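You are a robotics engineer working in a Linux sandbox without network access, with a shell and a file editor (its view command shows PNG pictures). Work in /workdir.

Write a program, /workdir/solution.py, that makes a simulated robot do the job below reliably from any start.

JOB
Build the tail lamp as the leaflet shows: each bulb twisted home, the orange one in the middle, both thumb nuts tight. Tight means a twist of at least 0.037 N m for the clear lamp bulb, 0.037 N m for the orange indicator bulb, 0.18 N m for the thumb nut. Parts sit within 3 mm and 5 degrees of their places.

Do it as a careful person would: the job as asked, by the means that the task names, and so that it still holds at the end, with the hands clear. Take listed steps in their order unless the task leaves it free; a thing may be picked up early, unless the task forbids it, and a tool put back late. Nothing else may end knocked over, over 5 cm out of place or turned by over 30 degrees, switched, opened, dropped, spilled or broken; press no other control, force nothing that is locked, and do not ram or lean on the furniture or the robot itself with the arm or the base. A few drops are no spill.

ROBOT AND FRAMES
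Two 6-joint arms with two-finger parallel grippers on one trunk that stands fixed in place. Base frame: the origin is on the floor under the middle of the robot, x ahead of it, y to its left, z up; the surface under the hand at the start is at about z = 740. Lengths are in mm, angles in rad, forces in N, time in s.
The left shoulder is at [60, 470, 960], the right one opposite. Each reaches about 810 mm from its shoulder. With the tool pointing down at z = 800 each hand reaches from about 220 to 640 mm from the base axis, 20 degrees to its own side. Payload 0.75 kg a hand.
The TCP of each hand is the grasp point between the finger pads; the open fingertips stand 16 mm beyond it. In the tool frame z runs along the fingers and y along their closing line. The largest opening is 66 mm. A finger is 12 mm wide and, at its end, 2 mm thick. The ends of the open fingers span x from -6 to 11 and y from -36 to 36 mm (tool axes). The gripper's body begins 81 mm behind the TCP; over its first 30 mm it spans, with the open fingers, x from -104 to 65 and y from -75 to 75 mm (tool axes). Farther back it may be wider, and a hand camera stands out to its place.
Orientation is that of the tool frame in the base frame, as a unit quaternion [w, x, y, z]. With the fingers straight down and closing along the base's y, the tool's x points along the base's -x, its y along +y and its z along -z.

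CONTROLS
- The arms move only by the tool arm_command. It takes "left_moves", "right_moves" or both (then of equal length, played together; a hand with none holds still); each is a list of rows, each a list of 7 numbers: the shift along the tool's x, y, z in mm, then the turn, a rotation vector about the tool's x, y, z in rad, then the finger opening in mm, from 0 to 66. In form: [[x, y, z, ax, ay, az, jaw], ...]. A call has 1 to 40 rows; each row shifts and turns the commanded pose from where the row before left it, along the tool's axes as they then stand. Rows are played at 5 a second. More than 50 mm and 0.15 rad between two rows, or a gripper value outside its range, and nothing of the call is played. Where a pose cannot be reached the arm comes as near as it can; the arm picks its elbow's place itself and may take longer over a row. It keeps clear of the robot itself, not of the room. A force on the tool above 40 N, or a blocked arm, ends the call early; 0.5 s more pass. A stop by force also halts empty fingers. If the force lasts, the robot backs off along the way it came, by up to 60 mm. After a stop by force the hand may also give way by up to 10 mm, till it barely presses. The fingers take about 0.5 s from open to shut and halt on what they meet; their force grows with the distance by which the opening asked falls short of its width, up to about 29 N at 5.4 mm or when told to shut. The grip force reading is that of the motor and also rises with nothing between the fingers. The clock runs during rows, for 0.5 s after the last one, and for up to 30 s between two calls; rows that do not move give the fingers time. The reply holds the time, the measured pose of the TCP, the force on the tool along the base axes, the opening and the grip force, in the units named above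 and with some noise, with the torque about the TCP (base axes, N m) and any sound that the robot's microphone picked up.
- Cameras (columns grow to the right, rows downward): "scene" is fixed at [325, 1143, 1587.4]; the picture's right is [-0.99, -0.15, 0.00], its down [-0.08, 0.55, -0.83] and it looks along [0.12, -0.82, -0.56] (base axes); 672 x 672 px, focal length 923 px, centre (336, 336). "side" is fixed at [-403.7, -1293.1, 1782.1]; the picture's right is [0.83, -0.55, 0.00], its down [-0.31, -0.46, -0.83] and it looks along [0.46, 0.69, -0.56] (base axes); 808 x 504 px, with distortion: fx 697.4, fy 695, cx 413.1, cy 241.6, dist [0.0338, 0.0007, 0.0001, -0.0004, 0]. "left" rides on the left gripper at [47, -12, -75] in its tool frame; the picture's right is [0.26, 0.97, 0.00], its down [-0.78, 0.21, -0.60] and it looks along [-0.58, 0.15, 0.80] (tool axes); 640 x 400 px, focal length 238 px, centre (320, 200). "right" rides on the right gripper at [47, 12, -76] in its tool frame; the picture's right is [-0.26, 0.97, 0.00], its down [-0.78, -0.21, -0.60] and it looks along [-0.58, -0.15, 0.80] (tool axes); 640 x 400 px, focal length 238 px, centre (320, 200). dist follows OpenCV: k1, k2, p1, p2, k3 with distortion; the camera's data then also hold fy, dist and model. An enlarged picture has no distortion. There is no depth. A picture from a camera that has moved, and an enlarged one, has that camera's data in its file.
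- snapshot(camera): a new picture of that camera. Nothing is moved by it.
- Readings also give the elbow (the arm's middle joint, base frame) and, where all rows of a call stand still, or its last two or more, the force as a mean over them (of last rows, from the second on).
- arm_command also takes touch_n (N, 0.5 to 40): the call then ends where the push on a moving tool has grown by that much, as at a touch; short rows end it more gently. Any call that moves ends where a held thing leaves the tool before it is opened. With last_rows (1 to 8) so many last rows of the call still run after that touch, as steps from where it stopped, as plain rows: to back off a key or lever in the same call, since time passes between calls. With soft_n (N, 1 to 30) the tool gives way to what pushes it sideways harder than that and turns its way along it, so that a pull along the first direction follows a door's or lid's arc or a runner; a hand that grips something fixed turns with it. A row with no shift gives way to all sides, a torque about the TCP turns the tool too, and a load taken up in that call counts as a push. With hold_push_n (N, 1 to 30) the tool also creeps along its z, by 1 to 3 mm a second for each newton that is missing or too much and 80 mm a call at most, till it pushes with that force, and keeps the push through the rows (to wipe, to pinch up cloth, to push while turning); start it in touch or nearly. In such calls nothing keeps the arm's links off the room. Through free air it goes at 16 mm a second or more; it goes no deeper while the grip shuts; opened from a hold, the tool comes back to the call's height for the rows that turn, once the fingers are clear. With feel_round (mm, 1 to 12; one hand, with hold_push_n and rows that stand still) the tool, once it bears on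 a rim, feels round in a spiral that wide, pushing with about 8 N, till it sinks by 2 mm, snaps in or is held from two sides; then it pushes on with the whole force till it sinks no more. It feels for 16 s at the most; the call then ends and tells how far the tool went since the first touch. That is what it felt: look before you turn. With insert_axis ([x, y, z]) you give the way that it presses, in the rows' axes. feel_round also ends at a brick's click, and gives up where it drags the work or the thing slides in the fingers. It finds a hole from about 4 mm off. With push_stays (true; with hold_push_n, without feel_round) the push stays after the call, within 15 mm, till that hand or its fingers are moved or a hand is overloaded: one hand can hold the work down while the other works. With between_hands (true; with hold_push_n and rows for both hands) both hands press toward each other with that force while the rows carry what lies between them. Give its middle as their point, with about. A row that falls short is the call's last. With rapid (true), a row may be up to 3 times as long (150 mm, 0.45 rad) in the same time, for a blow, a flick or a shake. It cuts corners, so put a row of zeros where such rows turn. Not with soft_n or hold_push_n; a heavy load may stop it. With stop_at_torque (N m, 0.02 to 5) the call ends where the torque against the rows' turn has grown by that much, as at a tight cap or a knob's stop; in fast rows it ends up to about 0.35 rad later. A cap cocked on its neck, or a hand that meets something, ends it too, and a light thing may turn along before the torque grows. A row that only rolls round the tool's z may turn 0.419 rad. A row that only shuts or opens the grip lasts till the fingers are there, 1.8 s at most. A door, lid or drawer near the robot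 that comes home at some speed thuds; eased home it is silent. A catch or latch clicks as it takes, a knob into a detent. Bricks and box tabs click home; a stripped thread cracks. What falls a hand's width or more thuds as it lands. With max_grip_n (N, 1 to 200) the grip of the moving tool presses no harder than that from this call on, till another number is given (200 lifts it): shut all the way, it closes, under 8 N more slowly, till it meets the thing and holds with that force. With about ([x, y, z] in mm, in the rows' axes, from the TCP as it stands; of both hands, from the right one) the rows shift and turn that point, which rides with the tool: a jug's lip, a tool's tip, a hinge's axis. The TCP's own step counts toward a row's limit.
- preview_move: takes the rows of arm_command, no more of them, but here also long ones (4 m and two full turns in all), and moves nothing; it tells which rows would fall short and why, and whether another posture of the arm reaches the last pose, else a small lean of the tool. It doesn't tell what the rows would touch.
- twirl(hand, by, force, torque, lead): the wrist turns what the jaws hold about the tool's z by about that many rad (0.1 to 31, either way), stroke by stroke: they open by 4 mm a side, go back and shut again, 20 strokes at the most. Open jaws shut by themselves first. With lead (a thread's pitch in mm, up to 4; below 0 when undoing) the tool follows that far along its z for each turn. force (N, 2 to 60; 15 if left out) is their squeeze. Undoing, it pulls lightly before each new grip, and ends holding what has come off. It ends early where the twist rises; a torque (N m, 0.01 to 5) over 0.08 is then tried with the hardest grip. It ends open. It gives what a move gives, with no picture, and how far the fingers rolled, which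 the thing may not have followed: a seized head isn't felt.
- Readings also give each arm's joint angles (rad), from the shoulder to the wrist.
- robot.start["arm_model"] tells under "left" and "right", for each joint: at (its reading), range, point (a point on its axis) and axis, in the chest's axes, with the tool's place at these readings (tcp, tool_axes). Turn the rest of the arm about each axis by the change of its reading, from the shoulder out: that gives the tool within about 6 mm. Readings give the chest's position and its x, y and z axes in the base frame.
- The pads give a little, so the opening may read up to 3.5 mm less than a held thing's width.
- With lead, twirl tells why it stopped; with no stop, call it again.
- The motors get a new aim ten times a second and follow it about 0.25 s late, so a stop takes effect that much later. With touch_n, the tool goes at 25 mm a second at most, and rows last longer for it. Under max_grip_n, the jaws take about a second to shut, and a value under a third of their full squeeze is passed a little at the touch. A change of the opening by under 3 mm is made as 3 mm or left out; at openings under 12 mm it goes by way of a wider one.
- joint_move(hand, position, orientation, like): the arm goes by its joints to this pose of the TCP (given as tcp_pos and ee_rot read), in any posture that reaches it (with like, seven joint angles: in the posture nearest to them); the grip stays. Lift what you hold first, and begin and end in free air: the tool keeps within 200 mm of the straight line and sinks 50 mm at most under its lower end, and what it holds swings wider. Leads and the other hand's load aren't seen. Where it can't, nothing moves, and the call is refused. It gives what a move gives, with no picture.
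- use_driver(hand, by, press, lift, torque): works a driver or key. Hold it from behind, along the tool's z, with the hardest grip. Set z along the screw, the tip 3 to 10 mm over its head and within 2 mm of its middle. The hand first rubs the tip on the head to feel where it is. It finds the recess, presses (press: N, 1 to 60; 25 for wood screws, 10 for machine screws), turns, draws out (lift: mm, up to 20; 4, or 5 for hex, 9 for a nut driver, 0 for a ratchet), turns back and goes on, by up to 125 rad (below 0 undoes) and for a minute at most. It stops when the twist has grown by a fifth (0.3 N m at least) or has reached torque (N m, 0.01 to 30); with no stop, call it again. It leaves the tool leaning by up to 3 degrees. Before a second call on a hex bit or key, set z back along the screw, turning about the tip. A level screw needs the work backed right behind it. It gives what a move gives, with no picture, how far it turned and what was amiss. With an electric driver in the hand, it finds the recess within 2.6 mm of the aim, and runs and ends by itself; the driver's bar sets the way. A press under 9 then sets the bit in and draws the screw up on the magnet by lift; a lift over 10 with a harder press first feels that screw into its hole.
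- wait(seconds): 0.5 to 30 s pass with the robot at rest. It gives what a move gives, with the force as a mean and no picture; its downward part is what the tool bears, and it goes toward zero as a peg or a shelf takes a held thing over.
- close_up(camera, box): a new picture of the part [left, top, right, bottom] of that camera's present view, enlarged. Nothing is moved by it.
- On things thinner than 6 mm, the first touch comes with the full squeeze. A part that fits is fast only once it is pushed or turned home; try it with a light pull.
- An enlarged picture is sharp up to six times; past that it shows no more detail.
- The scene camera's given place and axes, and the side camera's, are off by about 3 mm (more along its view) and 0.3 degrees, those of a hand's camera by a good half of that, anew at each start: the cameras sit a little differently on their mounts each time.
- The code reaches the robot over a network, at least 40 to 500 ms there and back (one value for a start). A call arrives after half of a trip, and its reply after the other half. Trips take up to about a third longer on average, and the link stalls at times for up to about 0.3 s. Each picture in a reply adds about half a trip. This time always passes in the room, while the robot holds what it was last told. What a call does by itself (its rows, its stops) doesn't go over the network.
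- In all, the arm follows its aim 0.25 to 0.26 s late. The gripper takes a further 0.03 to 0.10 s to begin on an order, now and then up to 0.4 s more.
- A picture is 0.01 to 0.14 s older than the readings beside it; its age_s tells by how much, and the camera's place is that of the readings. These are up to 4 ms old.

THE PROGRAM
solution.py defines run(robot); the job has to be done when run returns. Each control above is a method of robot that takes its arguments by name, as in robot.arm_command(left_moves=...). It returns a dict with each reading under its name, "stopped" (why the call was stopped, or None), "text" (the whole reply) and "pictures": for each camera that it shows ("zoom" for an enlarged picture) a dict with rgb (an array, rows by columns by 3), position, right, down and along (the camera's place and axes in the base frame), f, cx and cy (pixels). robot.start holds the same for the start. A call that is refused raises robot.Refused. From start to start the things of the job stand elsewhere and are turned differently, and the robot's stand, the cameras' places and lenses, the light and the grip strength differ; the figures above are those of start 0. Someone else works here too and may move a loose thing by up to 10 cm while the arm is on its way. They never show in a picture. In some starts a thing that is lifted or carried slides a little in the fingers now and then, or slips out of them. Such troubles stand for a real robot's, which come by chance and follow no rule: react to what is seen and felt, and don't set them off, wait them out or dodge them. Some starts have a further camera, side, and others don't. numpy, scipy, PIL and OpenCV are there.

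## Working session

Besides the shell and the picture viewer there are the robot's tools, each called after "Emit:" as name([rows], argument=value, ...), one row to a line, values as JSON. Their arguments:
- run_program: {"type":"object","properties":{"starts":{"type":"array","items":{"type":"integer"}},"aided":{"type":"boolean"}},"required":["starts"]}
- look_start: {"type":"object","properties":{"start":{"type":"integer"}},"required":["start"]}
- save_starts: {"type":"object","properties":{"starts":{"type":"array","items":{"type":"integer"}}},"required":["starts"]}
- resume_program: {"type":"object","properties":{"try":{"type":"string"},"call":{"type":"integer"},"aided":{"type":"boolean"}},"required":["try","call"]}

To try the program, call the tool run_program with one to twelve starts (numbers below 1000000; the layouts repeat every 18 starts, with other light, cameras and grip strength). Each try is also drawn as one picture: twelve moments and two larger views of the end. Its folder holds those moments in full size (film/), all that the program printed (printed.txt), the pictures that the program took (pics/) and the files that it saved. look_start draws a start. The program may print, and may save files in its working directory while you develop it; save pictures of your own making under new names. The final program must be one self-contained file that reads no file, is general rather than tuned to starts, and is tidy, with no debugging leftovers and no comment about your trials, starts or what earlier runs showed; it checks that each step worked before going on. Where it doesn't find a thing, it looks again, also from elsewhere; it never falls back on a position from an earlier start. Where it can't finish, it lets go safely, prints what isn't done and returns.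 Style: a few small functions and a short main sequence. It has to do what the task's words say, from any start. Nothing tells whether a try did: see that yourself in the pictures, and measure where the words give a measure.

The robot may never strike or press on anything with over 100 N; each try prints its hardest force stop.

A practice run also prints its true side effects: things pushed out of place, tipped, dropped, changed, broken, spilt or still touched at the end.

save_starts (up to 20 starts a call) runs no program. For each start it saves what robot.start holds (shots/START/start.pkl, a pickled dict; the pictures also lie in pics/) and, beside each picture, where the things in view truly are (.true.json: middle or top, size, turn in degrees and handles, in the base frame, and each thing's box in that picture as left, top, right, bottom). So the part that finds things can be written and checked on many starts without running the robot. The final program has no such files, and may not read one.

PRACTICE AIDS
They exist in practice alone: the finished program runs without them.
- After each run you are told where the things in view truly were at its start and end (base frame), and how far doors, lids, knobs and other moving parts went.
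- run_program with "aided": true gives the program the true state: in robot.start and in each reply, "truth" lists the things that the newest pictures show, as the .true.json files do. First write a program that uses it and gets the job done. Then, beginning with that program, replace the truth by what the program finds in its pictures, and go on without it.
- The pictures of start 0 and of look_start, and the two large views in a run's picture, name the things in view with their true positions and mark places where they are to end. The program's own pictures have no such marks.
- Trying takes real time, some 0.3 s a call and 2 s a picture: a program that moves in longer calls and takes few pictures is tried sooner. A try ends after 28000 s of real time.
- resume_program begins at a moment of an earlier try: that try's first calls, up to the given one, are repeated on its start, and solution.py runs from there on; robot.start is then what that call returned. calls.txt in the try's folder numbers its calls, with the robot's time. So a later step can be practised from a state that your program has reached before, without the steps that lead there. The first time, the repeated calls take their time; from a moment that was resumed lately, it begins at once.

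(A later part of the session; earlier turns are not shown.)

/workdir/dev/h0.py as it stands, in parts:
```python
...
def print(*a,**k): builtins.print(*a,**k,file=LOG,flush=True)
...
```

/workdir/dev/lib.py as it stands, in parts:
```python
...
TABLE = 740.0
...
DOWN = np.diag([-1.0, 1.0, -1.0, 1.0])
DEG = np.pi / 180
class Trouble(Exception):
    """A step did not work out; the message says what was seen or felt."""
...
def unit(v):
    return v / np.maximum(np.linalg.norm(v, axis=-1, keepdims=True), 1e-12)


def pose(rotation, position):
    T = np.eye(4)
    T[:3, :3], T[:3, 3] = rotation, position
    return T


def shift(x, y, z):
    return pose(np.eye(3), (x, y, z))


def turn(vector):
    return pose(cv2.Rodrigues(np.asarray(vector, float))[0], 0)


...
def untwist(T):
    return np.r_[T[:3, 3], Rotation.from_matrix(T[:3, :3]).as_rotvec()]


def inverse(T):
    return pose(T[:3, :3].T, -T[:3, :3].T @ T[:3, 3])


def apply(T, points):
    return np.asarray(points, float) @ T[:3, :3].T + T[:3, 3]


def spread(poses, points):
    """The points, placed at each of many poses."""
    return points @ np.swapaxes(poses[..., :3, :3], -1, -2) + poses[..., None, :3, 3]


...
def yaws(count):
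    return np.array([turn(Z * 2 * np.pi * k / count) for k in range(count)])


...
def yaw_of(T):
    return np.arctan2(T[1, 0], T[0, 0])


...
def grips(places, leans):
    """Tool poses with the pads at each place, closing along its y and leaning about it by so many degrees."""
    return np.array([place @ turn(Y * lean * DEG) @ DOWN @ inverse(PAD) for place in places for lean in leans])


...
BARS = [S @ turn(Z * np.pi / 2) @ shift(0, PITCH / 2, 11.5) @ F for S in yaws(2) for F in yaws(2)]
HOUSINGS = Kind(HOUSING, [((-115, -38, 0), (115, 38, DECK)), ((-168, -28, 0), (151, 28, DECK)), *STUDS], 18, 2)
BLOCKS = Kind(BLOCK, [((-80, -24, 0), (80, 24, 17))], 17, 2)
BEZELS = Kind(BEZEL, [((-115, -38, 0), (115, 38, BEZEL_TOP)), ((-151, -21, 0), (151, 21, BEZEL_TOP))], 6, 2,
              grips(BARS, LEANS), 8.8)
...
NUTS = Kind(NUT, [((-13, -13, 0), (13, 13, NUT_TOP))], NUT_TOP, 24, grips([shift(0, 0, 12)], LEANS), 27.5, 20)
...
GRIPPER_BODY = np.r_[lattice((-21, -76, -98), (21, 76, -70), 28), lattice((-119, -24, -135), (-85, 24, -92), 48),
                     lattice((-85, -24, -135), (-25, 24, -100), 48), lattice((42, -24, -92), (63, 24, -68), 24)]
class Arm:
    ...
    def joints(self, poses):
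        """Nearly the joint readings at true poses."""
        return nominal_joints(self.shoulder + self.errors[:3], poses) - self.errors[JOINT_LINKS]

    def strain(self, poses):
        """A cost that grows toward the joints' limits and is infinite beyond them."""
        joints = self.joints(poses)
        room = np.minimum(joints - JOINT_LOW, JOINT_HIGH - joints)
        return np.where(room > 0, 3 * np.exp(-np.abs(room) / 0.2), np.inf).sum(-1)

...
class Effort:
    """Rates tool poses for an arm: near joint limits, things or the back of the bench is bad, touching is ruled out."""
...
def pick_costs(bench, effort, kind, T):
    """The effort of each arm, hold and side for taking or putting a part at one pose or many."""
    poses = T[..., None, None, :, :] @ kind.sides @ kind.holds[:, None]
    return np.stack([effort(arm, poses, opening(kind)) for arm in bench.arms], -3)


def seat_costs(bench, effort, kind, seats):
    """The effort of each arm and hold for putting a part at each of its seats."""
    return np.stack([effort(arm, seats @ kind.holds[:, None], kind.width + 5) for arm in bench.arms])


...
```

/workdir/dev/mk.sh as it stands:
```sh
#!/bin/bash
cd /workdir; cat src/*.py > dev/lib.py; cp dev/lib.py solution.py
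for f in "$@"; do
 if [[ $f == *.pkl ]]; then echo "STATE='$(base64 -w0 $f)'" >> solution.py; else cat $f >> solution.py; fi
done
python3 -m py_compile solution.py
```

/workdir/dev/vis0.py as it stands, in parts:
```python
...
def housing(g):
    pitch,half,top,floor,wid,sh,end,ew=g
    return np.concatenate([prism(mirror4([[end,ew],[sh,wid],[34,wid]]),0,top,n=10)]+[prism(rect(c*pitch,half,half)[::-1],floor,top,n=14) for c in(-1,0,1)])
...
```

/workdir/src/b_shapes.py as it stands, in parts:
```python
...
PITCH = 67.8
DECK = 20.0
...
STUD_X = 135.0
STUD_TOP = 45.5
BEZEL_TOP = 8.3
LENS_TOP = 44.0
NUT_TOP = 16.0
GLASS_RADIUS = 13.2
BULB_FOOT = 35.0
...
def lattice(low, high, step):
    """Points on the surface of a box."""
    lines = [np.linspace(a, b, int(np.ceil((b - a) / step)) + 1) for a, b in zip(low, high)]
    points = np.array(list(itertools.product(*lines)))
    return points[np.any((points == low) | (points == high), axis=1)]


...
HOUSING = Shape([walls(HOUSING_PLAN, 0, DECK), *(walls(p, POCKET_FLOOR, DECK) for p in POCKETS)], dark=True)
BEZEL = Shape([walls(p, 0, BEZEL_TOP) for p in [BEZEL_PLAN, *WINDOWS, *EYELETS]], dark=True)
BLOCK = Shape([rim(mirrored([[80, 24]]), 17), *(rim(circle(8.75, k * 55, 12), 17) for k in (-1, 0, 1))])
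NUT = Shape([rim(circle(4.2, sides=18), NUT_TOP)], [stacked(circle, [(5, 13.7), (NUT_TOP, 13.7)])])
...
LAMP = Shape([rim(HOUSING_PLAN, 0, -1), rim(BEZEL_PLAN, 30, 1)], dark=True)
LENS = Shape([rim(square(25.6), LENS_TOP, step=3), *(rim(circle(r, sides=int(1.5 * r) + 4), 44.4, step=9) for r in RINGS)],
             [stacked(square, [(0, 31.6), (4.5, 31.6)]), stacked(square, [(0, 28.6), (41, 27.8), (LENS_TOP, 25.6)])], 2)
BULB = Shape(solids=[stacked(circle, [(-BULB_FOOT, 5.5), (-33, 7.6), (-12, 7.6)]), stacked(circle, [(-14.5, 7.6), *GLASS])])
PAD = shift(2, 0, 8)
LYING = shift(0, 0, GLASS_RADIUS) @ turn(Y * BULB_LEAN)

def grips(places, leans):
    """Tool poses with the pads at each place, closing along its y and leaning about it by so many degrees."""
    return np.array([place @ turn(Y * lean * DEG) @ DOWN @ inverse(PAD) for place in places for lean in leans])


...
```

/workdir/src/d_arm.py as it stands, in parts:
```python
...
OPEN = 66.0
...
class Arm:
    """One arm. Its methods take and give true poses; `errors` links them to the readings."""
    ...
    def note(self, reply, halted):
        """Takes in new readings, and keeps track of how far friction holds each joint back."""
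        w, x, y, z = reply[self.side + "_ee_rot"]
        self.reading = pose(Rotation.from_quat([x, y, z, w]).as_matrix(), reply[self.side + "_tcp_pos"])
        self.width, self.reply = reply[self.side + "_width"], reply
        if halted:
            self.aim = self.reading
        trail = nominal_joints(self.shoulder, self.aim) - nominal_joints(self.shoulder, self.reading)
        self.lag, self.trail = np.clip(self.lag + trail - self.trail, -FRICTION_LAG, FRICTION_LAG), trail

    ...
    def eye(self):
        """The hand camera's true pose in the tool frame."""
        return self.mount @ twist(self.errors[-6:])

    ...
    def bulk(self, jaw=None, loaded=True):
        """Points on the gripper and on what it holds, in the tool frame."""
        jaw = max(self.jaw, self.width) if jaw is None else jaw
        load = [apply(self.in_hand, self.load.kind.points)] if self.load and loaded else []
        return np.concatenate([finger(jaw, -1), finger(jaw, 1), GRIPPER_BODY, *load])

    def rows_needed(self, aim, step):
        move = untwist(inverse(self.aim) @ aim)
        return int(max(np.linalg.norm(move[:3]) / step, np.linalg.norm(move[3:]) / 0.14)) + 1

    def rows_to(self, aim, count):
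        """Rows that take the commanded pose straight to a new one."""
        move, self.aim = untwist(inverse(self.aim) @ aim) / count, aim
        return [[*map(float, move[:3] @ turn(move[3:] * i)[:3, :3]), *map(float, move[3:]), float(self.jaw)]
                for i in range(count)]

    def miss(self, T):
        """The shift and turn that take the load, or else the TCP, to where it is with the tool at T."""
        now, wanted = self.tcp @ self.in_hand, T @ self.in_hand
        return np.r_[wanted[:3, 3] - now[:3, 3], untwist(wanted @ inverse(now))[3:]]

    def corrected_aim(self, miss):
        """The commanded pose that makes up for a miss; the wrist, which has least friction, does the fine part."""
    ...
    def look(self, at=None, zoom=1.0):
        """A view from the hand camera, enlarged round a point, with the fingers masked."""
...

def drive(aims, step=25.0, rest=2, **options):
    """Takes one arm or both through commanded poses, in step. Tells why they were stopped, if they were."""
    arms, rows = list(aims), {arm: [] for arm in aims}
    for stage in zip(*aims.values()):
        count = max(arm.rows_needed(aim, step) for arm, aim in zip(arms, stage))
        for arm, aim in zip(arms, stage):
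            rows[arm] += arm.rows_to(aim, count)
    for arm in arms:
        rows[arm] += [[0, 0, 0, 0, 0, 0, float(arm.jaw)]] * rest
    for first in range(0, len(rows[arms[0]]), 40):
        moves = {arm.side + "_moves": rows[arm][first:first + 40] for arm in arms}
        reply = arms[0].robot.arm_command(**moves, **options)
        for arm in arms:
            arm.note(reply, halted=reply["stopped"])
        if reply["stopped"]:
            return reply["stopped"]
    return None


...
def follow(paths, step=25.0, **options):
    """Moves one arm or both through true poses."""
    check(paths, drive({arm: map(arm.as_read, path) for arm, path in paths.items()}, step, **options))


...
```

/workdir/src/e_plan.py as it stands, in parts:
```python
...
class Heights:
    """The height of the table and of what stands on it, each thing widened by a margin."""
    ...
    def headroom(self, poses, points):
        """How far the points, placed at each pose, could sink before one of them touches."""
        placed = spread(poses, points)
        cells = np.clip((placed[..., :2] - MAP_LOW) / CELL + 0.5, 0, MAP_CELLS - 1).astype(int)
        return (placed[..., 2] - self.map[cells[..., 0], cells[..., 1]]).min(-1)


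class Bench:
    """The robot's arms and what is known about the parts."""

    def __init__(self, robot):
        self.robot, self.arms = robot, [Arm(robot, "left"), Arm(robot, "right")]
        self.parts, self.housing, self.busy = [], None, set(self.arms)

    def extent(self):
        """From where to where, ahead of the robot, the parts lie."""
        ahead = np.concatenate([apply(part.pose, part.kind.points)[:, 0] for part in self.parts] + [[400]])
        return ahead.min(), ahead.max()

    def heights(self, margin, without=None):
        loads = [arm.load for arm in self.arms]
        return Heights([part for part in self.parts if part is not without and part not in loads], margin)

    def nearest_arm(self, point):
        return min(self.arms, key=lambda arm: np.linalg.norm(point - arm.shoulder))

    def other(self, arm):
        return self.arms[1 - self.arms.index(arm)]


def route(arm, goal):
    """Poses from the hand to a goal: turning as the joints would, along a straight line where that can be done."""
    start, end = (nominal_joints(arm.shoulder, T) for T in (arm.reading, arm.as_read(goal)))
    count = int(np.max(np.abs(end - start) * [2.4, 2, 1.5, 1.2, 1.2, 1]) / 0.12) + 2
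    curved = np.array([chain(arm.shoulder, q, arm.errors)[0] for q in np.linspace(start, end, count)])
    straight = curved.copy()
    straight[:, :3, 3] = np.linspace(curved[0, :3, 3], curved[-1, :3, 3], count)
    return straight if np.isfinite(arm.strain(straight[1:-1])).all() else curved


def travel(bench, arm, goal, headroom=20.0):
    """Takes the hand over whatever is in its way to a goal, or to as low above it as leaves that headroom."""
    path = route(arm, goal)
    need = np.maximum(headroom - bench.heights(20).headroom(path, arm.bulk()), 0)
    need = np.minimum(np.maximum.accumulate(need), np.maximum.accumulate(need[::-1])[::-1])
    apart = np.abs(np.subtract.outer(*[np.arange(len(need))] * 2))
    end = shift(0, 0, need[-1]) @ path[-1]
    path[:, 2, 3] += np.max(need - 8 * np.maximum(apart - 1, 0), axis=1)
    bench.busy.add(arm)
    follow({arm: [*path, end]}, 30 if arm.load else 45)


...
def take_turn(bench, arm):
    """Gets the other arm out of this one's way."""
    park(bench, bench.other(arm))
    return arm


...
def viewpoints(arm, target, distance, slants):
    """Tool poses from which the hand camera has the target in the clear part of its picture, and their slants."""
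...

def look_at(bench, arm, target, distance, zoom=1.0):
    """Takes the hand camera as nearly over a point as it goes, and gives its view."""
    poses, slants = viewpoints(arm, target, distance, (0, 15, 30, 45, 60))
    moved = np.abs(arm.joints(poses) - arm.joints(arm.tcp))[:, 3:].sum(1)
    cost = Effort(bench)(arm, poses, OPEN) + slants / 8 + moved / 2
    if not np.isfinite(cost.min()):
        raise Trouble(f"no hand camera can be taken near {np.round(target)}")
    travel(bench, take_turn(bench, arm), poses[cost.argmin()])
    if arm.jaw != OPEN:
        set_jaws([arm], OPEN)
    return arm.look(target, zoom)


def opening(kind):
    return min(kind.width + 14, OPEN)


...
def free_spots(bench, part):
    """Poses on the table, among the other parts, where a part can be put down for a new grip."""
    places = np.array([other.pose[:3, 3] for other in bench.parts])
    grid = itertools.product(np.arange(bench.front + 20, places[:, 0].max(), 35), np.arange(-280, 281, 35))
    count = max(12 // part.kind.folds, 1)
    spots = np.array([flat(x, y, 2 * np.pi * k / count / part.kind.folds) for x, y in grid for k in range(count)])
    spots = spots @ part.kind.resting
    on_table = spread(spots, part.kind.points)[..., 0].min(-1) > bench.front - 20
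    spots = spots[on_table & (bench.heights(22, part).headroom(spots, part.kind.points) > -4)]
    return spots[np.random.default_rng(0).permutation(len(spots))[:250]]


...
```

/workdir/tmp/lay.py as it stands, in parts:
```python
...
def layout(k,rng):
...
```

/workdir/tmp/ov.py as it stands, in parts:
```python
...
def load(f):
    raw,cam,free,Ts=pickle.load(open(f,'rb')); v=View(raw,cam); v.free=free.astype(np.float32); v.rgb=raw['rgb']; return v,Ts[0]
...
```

```bash
cd /workdir && sed -i 's/np.arange(bench.front + 20, places\[:, 0\].max(), 35)/np.arange(front + 30, back - 20, 35)/; s/    places = np.array(\[other.pose\[:3, 3\] for other in bench.parts\])/    front, back = bench.extent()/; s/> bench.front - 20/> front/' src/e_plan.py && dev/mk.sh && cd tmp && python3 lay.py; ls -la --time-style=full-iso ../runs/038_start36 ../runs/038_start52 | head -30; cat ../runs/038_start36/calls.txt | tail -3
```

```text
 0 be:R36 bu:R41 bu:R27 bu:R27 le:L18 le:L35 le:R27 nu:L36 nu:R9  0.1
 1 be:L18 bu:R35 bu:R9 bu:R27 le:L9 le:L18 le:L27 nu:R18 nu:L9  0.3
 2 be:L18 bu:R41 bu:R36 bu:R9L36 le:L0 le:L9 le:L9 nu:L9 nu:R9  0.3
 3 be:R18 bu:R27 bu:R35 bu:L27 le:L27 le:L9 le:L0 nu:L9 nu:R0  0.1
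 4 be:L27 bu:R18R35 bu:R41 bu:R27 le:L27 le:L18 le:L9 nu:R18 nu:L18  0.3
 5 be:L0 bu:R35 bu:R27L44 bu:L36 le:L0 le:L9 le:L9 nu:R9 nu:R9L9  0.4
 6 be:L18 bu:L36 bu:R27 bu:R27 le:L9 le:L18 le:L27 nu:R18 nu:R9L18  0.2
 7 be:R0 bu:R41 bu:R35 bu:R41 le:L27 le:L18 le:L9 nu:R18 nu:R27  0.1
 8 be:L18 bu:R27 bu:R18R35 bu:R35 le:L0 le:L18 le:L18 nu:L9 nu:R0  0.3
 9 be:L35 bu:L35 bu:R35 bu:R18 le:L9 le:L9 le:L9 nu:R9 nu:R9L0  0.2
10 be:L18 bu:R35 bu:R41 bu:R35 le:L9 le:L18 le:L27 nu:R0 nu:R36  0.1
11 be:R35 bu:R35 bu:R41 bu:R41 le:L35 le:L35 le:L9R9 nu:R36 nu:R9  0.1
12 be:L18 bu:R35 bu:R27L27 bu:R27 le:L18 le:L9 le:L9 nu:R9 nu:R36  0.3
13 be:R18 bu:L27 bu:R41 bu:R27 le:L18 le:L9 le:L9 nu:R9 nu:R36  0.1
14 be:FAIL bu:L27 bu:R27 bu:L27 le:L0 le:L9 le:L18 nu:R9 nu:L18  0.1
15 be:L27 bu:R35 bu:R18 bu:R35 le:L18 le:L9 le:L0 nu:R36 nu:R18  0.1
16 be:R18 bu:R27 bu:R35 bu:R27 le:L18 le:L9 le:L0 nu:R18 nu:R18  0.1
17 be:L35 bu:R9L36 bu:R27 bu:R35 le:L0 le:L18 le:L9 nu:R9 nu:L9  0.3
../runs/038_start36:
total 18336
drwxr-xr-x  4 agent agent     4096 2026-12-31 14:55:52.573267643 +0000 .
drwxr-xr-x 50 agent agent     4096 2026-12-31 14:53:01.341261385 +0000 ..
-rw-r--r--  1 agent agent     1885 1970-01-01 00:00:00.000000000 +0000 calls.txt
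drwxr-xr-x  2 agent agent     4096 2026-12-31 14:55:52.557267642 +0000 film
-rw-r--r--  1 agent agent  1180406 1970-01-01 00:00:00.000000000 +0000 film.png
-rw-r--r--  1 agent agent      156 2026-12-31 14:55:20.573266473 +0000 log.txt
drwxr-xr-x  2 agent agent     4096 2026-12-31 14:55:46.549996199 +0000 pics
-rw-r--r--  1 agent agent        0 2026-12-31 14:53:00.893537062 +0000 printed.txt
-rw-r--r--  1 agent agent    46868 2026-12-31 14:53:00.557430593 +0000 solution.py
-rw-r--r--  1 agent agent 17515501 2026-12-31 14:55:46.605267425 +0000 survey.pkl

../runs/038_start52:
total 17444
drwxr-xr-x  4 agent agent     4096 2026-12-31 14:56:11.973268352 +0000 .
drwxr-xr-x 50 agent agent     4096 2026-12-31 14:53:01.341261385 +0000 ..
-rw-r--r--  1 agent agent     1900 1970-01-01 00:00:00.000000000 +0000 calls.txt
drwxr-xr-x  2 agent agent     4096 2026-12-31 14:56:11.941268351 +0000 film
-rw-r--r--  1 agent agent  1167744 1970-01-01 00:00:00.000000000 +0000 film.png
-rw-r--r--  1 agent agent      156 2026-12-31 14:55:47.129267444 +0000 log.txt
drwxr-xr-x  2 agent agent     4096 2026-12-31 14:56:05.841920569 +0000 pics
-rw-r--r--  1 agent agent        0 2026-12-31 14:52:58.678221805 +0000 printed.txt
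-rw-r--r--  1 agent agent    46868 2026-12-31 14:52:58.365785903 +0000 solution.py
-rw-r--r--  1 agent agent 16614025 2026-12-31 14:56:05.869268129 +0000 survey.pkl
88 201.0 s arm_command
89 201.0 s snapshot
90 201.5 s snapshot
```

```bash
cd /workdir/tmp && python3 - <<'E'
from lay import *
np.set_printoptions(precision=1)
rng=np.random.default_rng(0)
for k in range(18):
    b=layout(k,rng); p=[p for p in b.parts if p.kind is BEZELS][0]; b.parts=[q for q in b.parts if q.kind in(BEZELS,HOUSINGS,BLOCKS,NUTS)]; e=Effort(b,p)
    here=pick_costs(b,e,BEZELS,p.pose).min(-1); seat=seat_costs(b,e,BEZELS,b.housing.pose@shift(0,0,56)@yaws(2)).min(-1)
    print(k,p.pose[:2,3],round(np.degrees(yaw_of(p.pose))),'back',round(e.back),here.min(-1),seat.min(-1),(here+seat).min(-1))
    if k==14:
        a=b.arms[0]; P=p.pose@BEZELS.holds; print(a.strain(P)); print(np.max(spread(P,GRIPPER_BODY[::5])@[1,0,-.5],-1)+370)
E
```

```text
0 [ 665. -129.] -92 back 707 [inf 3.6] [1.7 1.4] [inf 5.3]
1 [638. 225.] -101 back 697 [1.8 inf] [0.6 3.8] [2.5 inf]
2 [546.  70.] -95 back 594 [1.6 inf] [0.2 2.7] [2.4 inf]
3 [481. -39.] -104 back 570 [2.4 1.2] [0.2 1.5] [3.  2.7]
4 [537.  16.] -86 back 583 [2.5 3.2] [0.5 0.9] [3.4 4.5]
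5 [471. 121.] 89 back 570 [0.6 inf] [0.2 2.9] [0.9 inf]
6 [563. 223.] 82 back 625 [1.1 inf] [0.5 1.8] [1.7 inf]
7 [ 479. -130.] -94 back 570 [inf 0.6] [0.6 0.2] [inf 0.9]
8 [535.  64.] 100 back 592 [1.6 inf] [0.4 0.9] [2.2 inf]
9 [563.   7.] -99 back 619 [3.1 inf] [0.3 3.5] [4.6 inf]
10 [549. 190.] 91 back 589 [1.2 inf] [0.6 0.7] [1.9 inf]
11 [615. -82.] 96 back 665 [inf 2.8] [1.8 0.6] [inf 4.1]
12 [583. 156.] 87 back 627 [1.6 inf] [0.3 1.2] [2.2 inf]
13 [490. -13.] -89 back 570 [2.1 1.6] [0.4 0.7] [3.1 2.4]
14 [622.  56.] -86 back 668 [inf inf] [0.3 inf] [inf inf]
[inf inf inf inf inf inf inf inf inf inf inf inf inf inf inf inf inf inf inf inf inf inf inf inf inf inf inf inf inf inf inf inf inf inf inf inf]
[575.2 602.5 629.9 657.  682.9 707.1 729.  748.  762.  699.2 682.7 664.5 645.  624.7 604.2 586.1 572.1 560.5 704.  687.4 669.2 649.7 629.5 609.  590.8 576.8 565.2 579.9 607.2 634.7 661.7 687.6 711.8
 733.7 752.7 766.8]
15 [526.  10.] -89 back 602 [2.3 2.8] [0.4 0.7] [3.5 4.2]
16 [513. -82.] -88 back 570 [inf 1.1] [0.4 0.3] [inf 1.7]
17 [534. -21.] 89 back 574 [3.6 2.2] [0.2 inf] [5.5 inf]
```

View /workdir/shots/14/pics/000_scene.png

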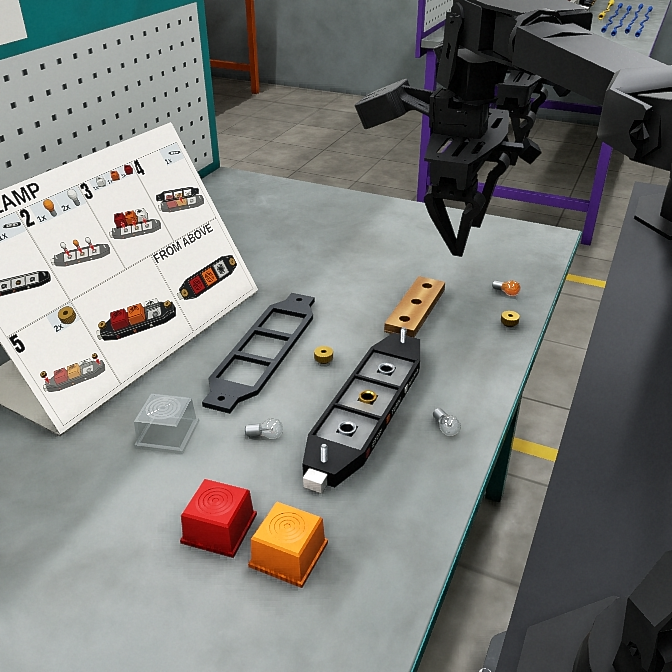

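```bash
cd /workdir/tmp && python3 - <<'E'
from lay import *
np.set_printoptions(precision=2)
rng=np.random.default_rng(0)
b=layout(14,rng); p=[p for p in b.parts if p.kind is BEZELS][0]; a=b.arms[0]
P=p.pose@grips(BARS,(-52,-44,-36,35,41)); print(np.c_[a.joints(P),a.strain(P)][a.joints(P)[:,2]>.1]); print(b.robot.start['arm_model']['left']['range'])
E
```

```text
[[-0.78  1.34  0.75  1.14  0.71 -1.63  2.87]
 [-0.75  1.35  0.65  0.84  0.75 -1.34  3.03]
 [-0.72  1.39  0.49  0.58  0.87 -1.09   inf]
 [-0.72  1.39  0.49  0.56  0.88  2.07   inf]
 [-0.75  1.35  0.62  0.75  0.78  1.88  3.15]]
[[-3.05433, 3.05433], [-1.81514, 1.22173], [0.0, 0.0], [0.03491, 3.10669], [-3.05433, 3.05433], [-1.8326, 2.19911], [-3.05433, 3.05433]]
```

```bash
cd /workdir && cp -r src tmp/src_old && python3 - <<'E'
import re
s=open('src/d_arm.py').read()
s=s[:s.index('def drive(')]+'''def drive(arm, aims, step=25.0, rest=2, **options):
    """Takes an arm through commanded poses; it is trouble if it is stopped or loses its load."""
    rows = [row for aim in aims for row in arm.rows_to(aim, step)] + [[0, 0, 0, 0, 0, 0, float(arm.jaw)]] * rest
    for first in range(0, len(rows), 40):
        reply = arm.robot.arm_command(**{arm.side + "_moves": rows[first:first + 40]}, **options)
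        arm.note(reply, halted=reply["stopped"])
        if arm.load and arm.width < arm.load.kind.width / 3:
            raise Trouble(f"the {arm.unload().name} slipped out of the fingers")
        if reply["stopped"]:
            raise Trouble(reply["stopped"])


def set_jaw(arm, jaw, **options):
    arm.jaw = jaw
    drive(arm, [], **options)


def rise(arm, height):
    drive(arm, [shift(0, 0, height) @ arm.aim], 10)


def settle(arm, T, across=1.0, height=1.5):
    """Corrects what friction and sag leave, until the hand is this near the pose T."""
    for _ in range(20):
        miss = arm.miss(T)
        errors = [np.hypot(*miss[:2]) / across, miss[2] / height, np.hypot(*miss[3:5]) / 0.025, miss[5] * 60 / across]
        if np.abs(errors).max() < 1 or arm.push > 22:
            break
        drive(arm, [arm.corrected_aim(np.clip(miss, -6, 6))])
    if np.abs(errors).max() > 3:
        raise Trouble(f"the {arm.side} hand stays {np.linalg.norm(miss[:3]):.0f} mm off its aim")


def descend(arm, T, across=1.0):
    """Lines the hand up over the pose T and takes it straight down there."""
    settle(arm, shift(0, 0, -arm.miss(T)[2]) @ T, 2, 9)
    rise(arm, min(arm.miss(T)[2] + 5, 0))
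    settle(arm, T, across)


def lower(arm, T):
    """Goes down toward the pose T in small steps until something bears the hand. Tells how far above T it is."""
    above, stalls = -arm.miss(T)[2], 0
    while stalls < 3 and above > 0.5:
        drive(arm, [arm.corrected_aim(np.maximum(arm.miss(T), [-9, -9, -3, -1, -1, -1]))])
        now = -arm.miss(T)[2]
        above, stalls = min(now, above), stalls + 1 if now > above - 0.7 else 0
    return above


'''
a=s.index('    def rows_needed'); b=s.index('    def miss(')
s=s[:a]+'''    def rows_to(self, aim, step):
        """Rows that take the commanded pose straight to a new one."""
        move, self.aim = untwist(inverse(self.aim) @ aim), aim
        count = int(max(np.linalg.norm(move[:3]) / step, np.linalg.norm(move[3:]) / 0.14)) + 1
        move /= count
        return [[*map(float, move[:3] @ turn(move[3:] * i)[:3, :3]), *map(float, move[3:]), float(self.jaw)]
                for i in range(count)]

    def unload(self):
        part, self.load, self.in_hand = self.load, None, np.eye(4)
        return part

'''+s[b:]
s=s.replace('''        self.width, self.reply = reply[self.side + "_width"], reply
''','''        self.width, self.reply = reply[self.side + "_width"], reply
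        self.push, self.torque = reply[self.side + "_force"][2], reply[self.side + "_moment"][2]
        if self.load:
            self.load.pose = self.tcp @ self.in_hand
''')
open('src/d_arm.py','w').write(s)

s=open('src/b_shapes.py').read()
s=s[:s.index('def grips(')]+'''def grips(places):
    """Tool poses with the pads at each place, closing along its y and leaning about it."""
    leans = (-52, -44, -36, -27, -18, -9, 0, 9, 18, 27, 35, 41)
    return np.array([place @ turn(Y * lean * DEG) @ DOWN @ inverse(PAD) for place in places for lean in leans])


class Kind:
    """What a sort of part looks like, how much room it takes and how it can be held.

    level is the height of its clearest edges, and it looks the same from `folds` sides.
    """

    def __init__(self, shape, boxes, level, folds, pads=(np.eye(4),), width=0.0, squeeze=200, resting=np.eye(4)):
        self.shape, self.level, self.folds, self.resting = shape, level, folds, resting
        self.boxes = [lattice(low, high, 25) for low, high in boxes]
        self.points = np.concatenate(self.boxes)
        self.radius = np.linalg.norm(apply(resting, self.points)[:, :2], axis=1).max()
        self.zoom = np.clip(60 / self.radius, 1, 2)
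        self.turns = np.arange(0, 2 * np.pi / folds, 4.5 / self.radius)
        self.sides = yaws(folds) if folds > 1 else yaws(26)[[0, 1, -1]]
        self.holds, self.width, self.squeeze = inverse(resting) @ grips(pads), width, squeeze


HOUSING_BOXES = [((-115, -38, 0), (115, 38, DECK)), ((-168, -28, 0), (151, 28, DECK)),
                 *(((x - 4, -4, 0), (x + 4, 4, STUD_TOP)) for x in (-STUD_X, STUD_X))]
CROSS_BARS = [S @ turn(Z * np.pi / 2) @ shift(0, PITCH / 2, 11.5) @ F for S in yaws(2) for F in yaws(2)]

HOUSINGS = Kind(HOUSING, HOUSING_BOXES, 18, 2)
LAMPS = Kind(LAMP, HOUSING_BOXES, 30, 2)
BLOCKS = Kind(BLOCK, [((-80, -24, 0), (80, 24, 17))], 17, 2)
BEZELS = Kind(BEZEL, [((-115, -38, 0), (115, 38, BEZEL_TOP)), ((-151, -21, 0), (151, 21, BEZEL_TOP))], 6, 2,
              CROSS_BARS, 8.8)
LENSES = Kind(LENS, [((-32, -32, 0), (32, 32, 5)), ((-28, -28, 0), (28, 28, LENS_TOP))], 42, 4,
              [shift(0, 0, 28)], 56.5, 20)
NUTS = Kind(NUT, [((-13, -13, 0), (13, 13, NUT_TOP))], NUT_TOP, 24, [shift(0, 0, 12)], 27.5, 20)
BULBS = Kind(BULB, [((-13, -13, -13), (13, 13, 13)), ((-8, -8, -BULB_FOOT), (8, 8, 0))], 11, 1,
             shift(0, 0, GLASS_RADIUS + 1) @ yaws(2), 26.0, 15, LYING)


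class Part:
    """A part with its last known pose and, once it sits in the lamp, its pose in the housing's frame."""

    def __init__(self, name, kind, colour=None):
        self.name = f"{colour} {name}" if colour else name
        self.kind, self.colour, self.pose, self.seat = kind, colour, None, None


'''
open('src/b_shapes.py','w').write(s)

s=open('src/e_plan.py').read()
a=s.index('class Bench'); b=s.index('def route(')
s=s[:a]+'''class Bench:
    """The robot's arms and what is known about the parts."""

    def __init__(self, robot):
        self.robot, self.arms = robot, [Arm(robot, "left"), Arm(robot, "right")]
        self.housing, self.busy = Part("housing", HOUSINGS), set(self.arms)
        self.parts = [self.housing, Part("bezel", BEZELS), Part("bulb block", BLOCKS),
                      *(Part("nut", NUTS) for _ in range(2)),
                      *(Part("lens", LENSES, colour) for colour in ("red", "orange", "clear")),
                      *(Part("bulb", BULBS, colour) for colour in ("clear", "orange", "clear"))]

    def standing(self, without=None):
        """The parts whose places are known and that no hand carries."""
        ignored = [without, *(arm.load for arm in self.arms)]
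        return [part for part in self.parts if part.pose is not None and part not in ignored]

    def extent(self):
        """From where to where, ahead of the robot, the parts lie."""
        ahead = np.concatenate([apply(part.pose, part.kind.points)[:, 0] for part in self.standing()] + [[400]])
        return ahead.min(), ahead.max()

    def heights(self, margin, without=None):
        return Heights(self.standing(without), margin)

    def move_lamp(self, T):
        self.housing.pose = T
        for part in self.parts:
            if part.seat is not None:
                part.pose = T @ part.seat

    def nearest_arm(self, point):
        return min(self.arms, key=lambda arm: np.linalg.norm(point - arm.shoulder))

    def other(self, arm):
        return self.arms[1 - self.arms.index(arm)]


'''+s[b:]
s=s.replace('''    path = route(arm, goal)
    need = np.maximum(headroom - bench.heights(20).headroom(path, arm.bulk()), 0)
''','''    path, heights = route(arm, goal), bench.heights(20)
    if not arm.load:
        heights.map = np.maximum(heights.map, TABLE + LENS_TOP)
    need = np.maximum(headroom - heights.headroom(path, arm.bulk()), 0)
''').replace('''    follow({arm: [*path, end]}, 30 if arm.load else 45)''','''    drive(arm, map(arm.as_read, [*path, end]), 30 if arm.load else 45)''')
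a=s.index('def look_at('); b=s.index('def opening(')
s=s[:a]+'''def look_at(bench, arm, target, distance, zoom=1.0, unlike=()):
    """A view of a point from as nearly above as the hand goes, and from another side than some earlier views."""
    poses, slants = viewpoints(arm, target, distance, (0, 15, 30, 45, 60))
    moved = np.abs(arm.joints(poses) - arm.joints(arm.tcp))[:, 3:].sum(1)
    cost = Effort(bench)(arm, poses, OPEN) + slants / 8 + moved / 2
    for view in unlike:
        cost += 20 * (unit((poses @ arm.eye)[:, :3, 3] - target) @ unit(view.camera[:3, 3] - target) > np.cos(35 * DEG))
    if not np.isfinite(cost.min()):
        raise Trouble(f"no hand camera can be taken near {np.round(target)}")
    take_turn(bench, arm).jaw = OPEN
    travel(bench, arm, poses[cost.argmin()])
    return arm.look(target, zoom)


'''+s[b:]
open('src/e_plan.py','w').write(s)
E
grep -n "extent\|self.back" src/*.py
```

```text
src/e_plan.py:44:    def extent(self):
src/e_plan.py:106:        self.back = max(bench.extent()[1], LEAFLET)
src/e_plan.py:113:        cost[within] += (np.where((self.close.headroom(poses, bulk) < -2) | (back > self.back), np.inf, 0)
src/e_plan.py:114:                         + 3 * (self.near.headroom(poses, bulk) < -2) + np.maximum(back + 40 - self.back, 0) / 20)
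src/e_plan.py:158:    front, back = bench.extent()
```

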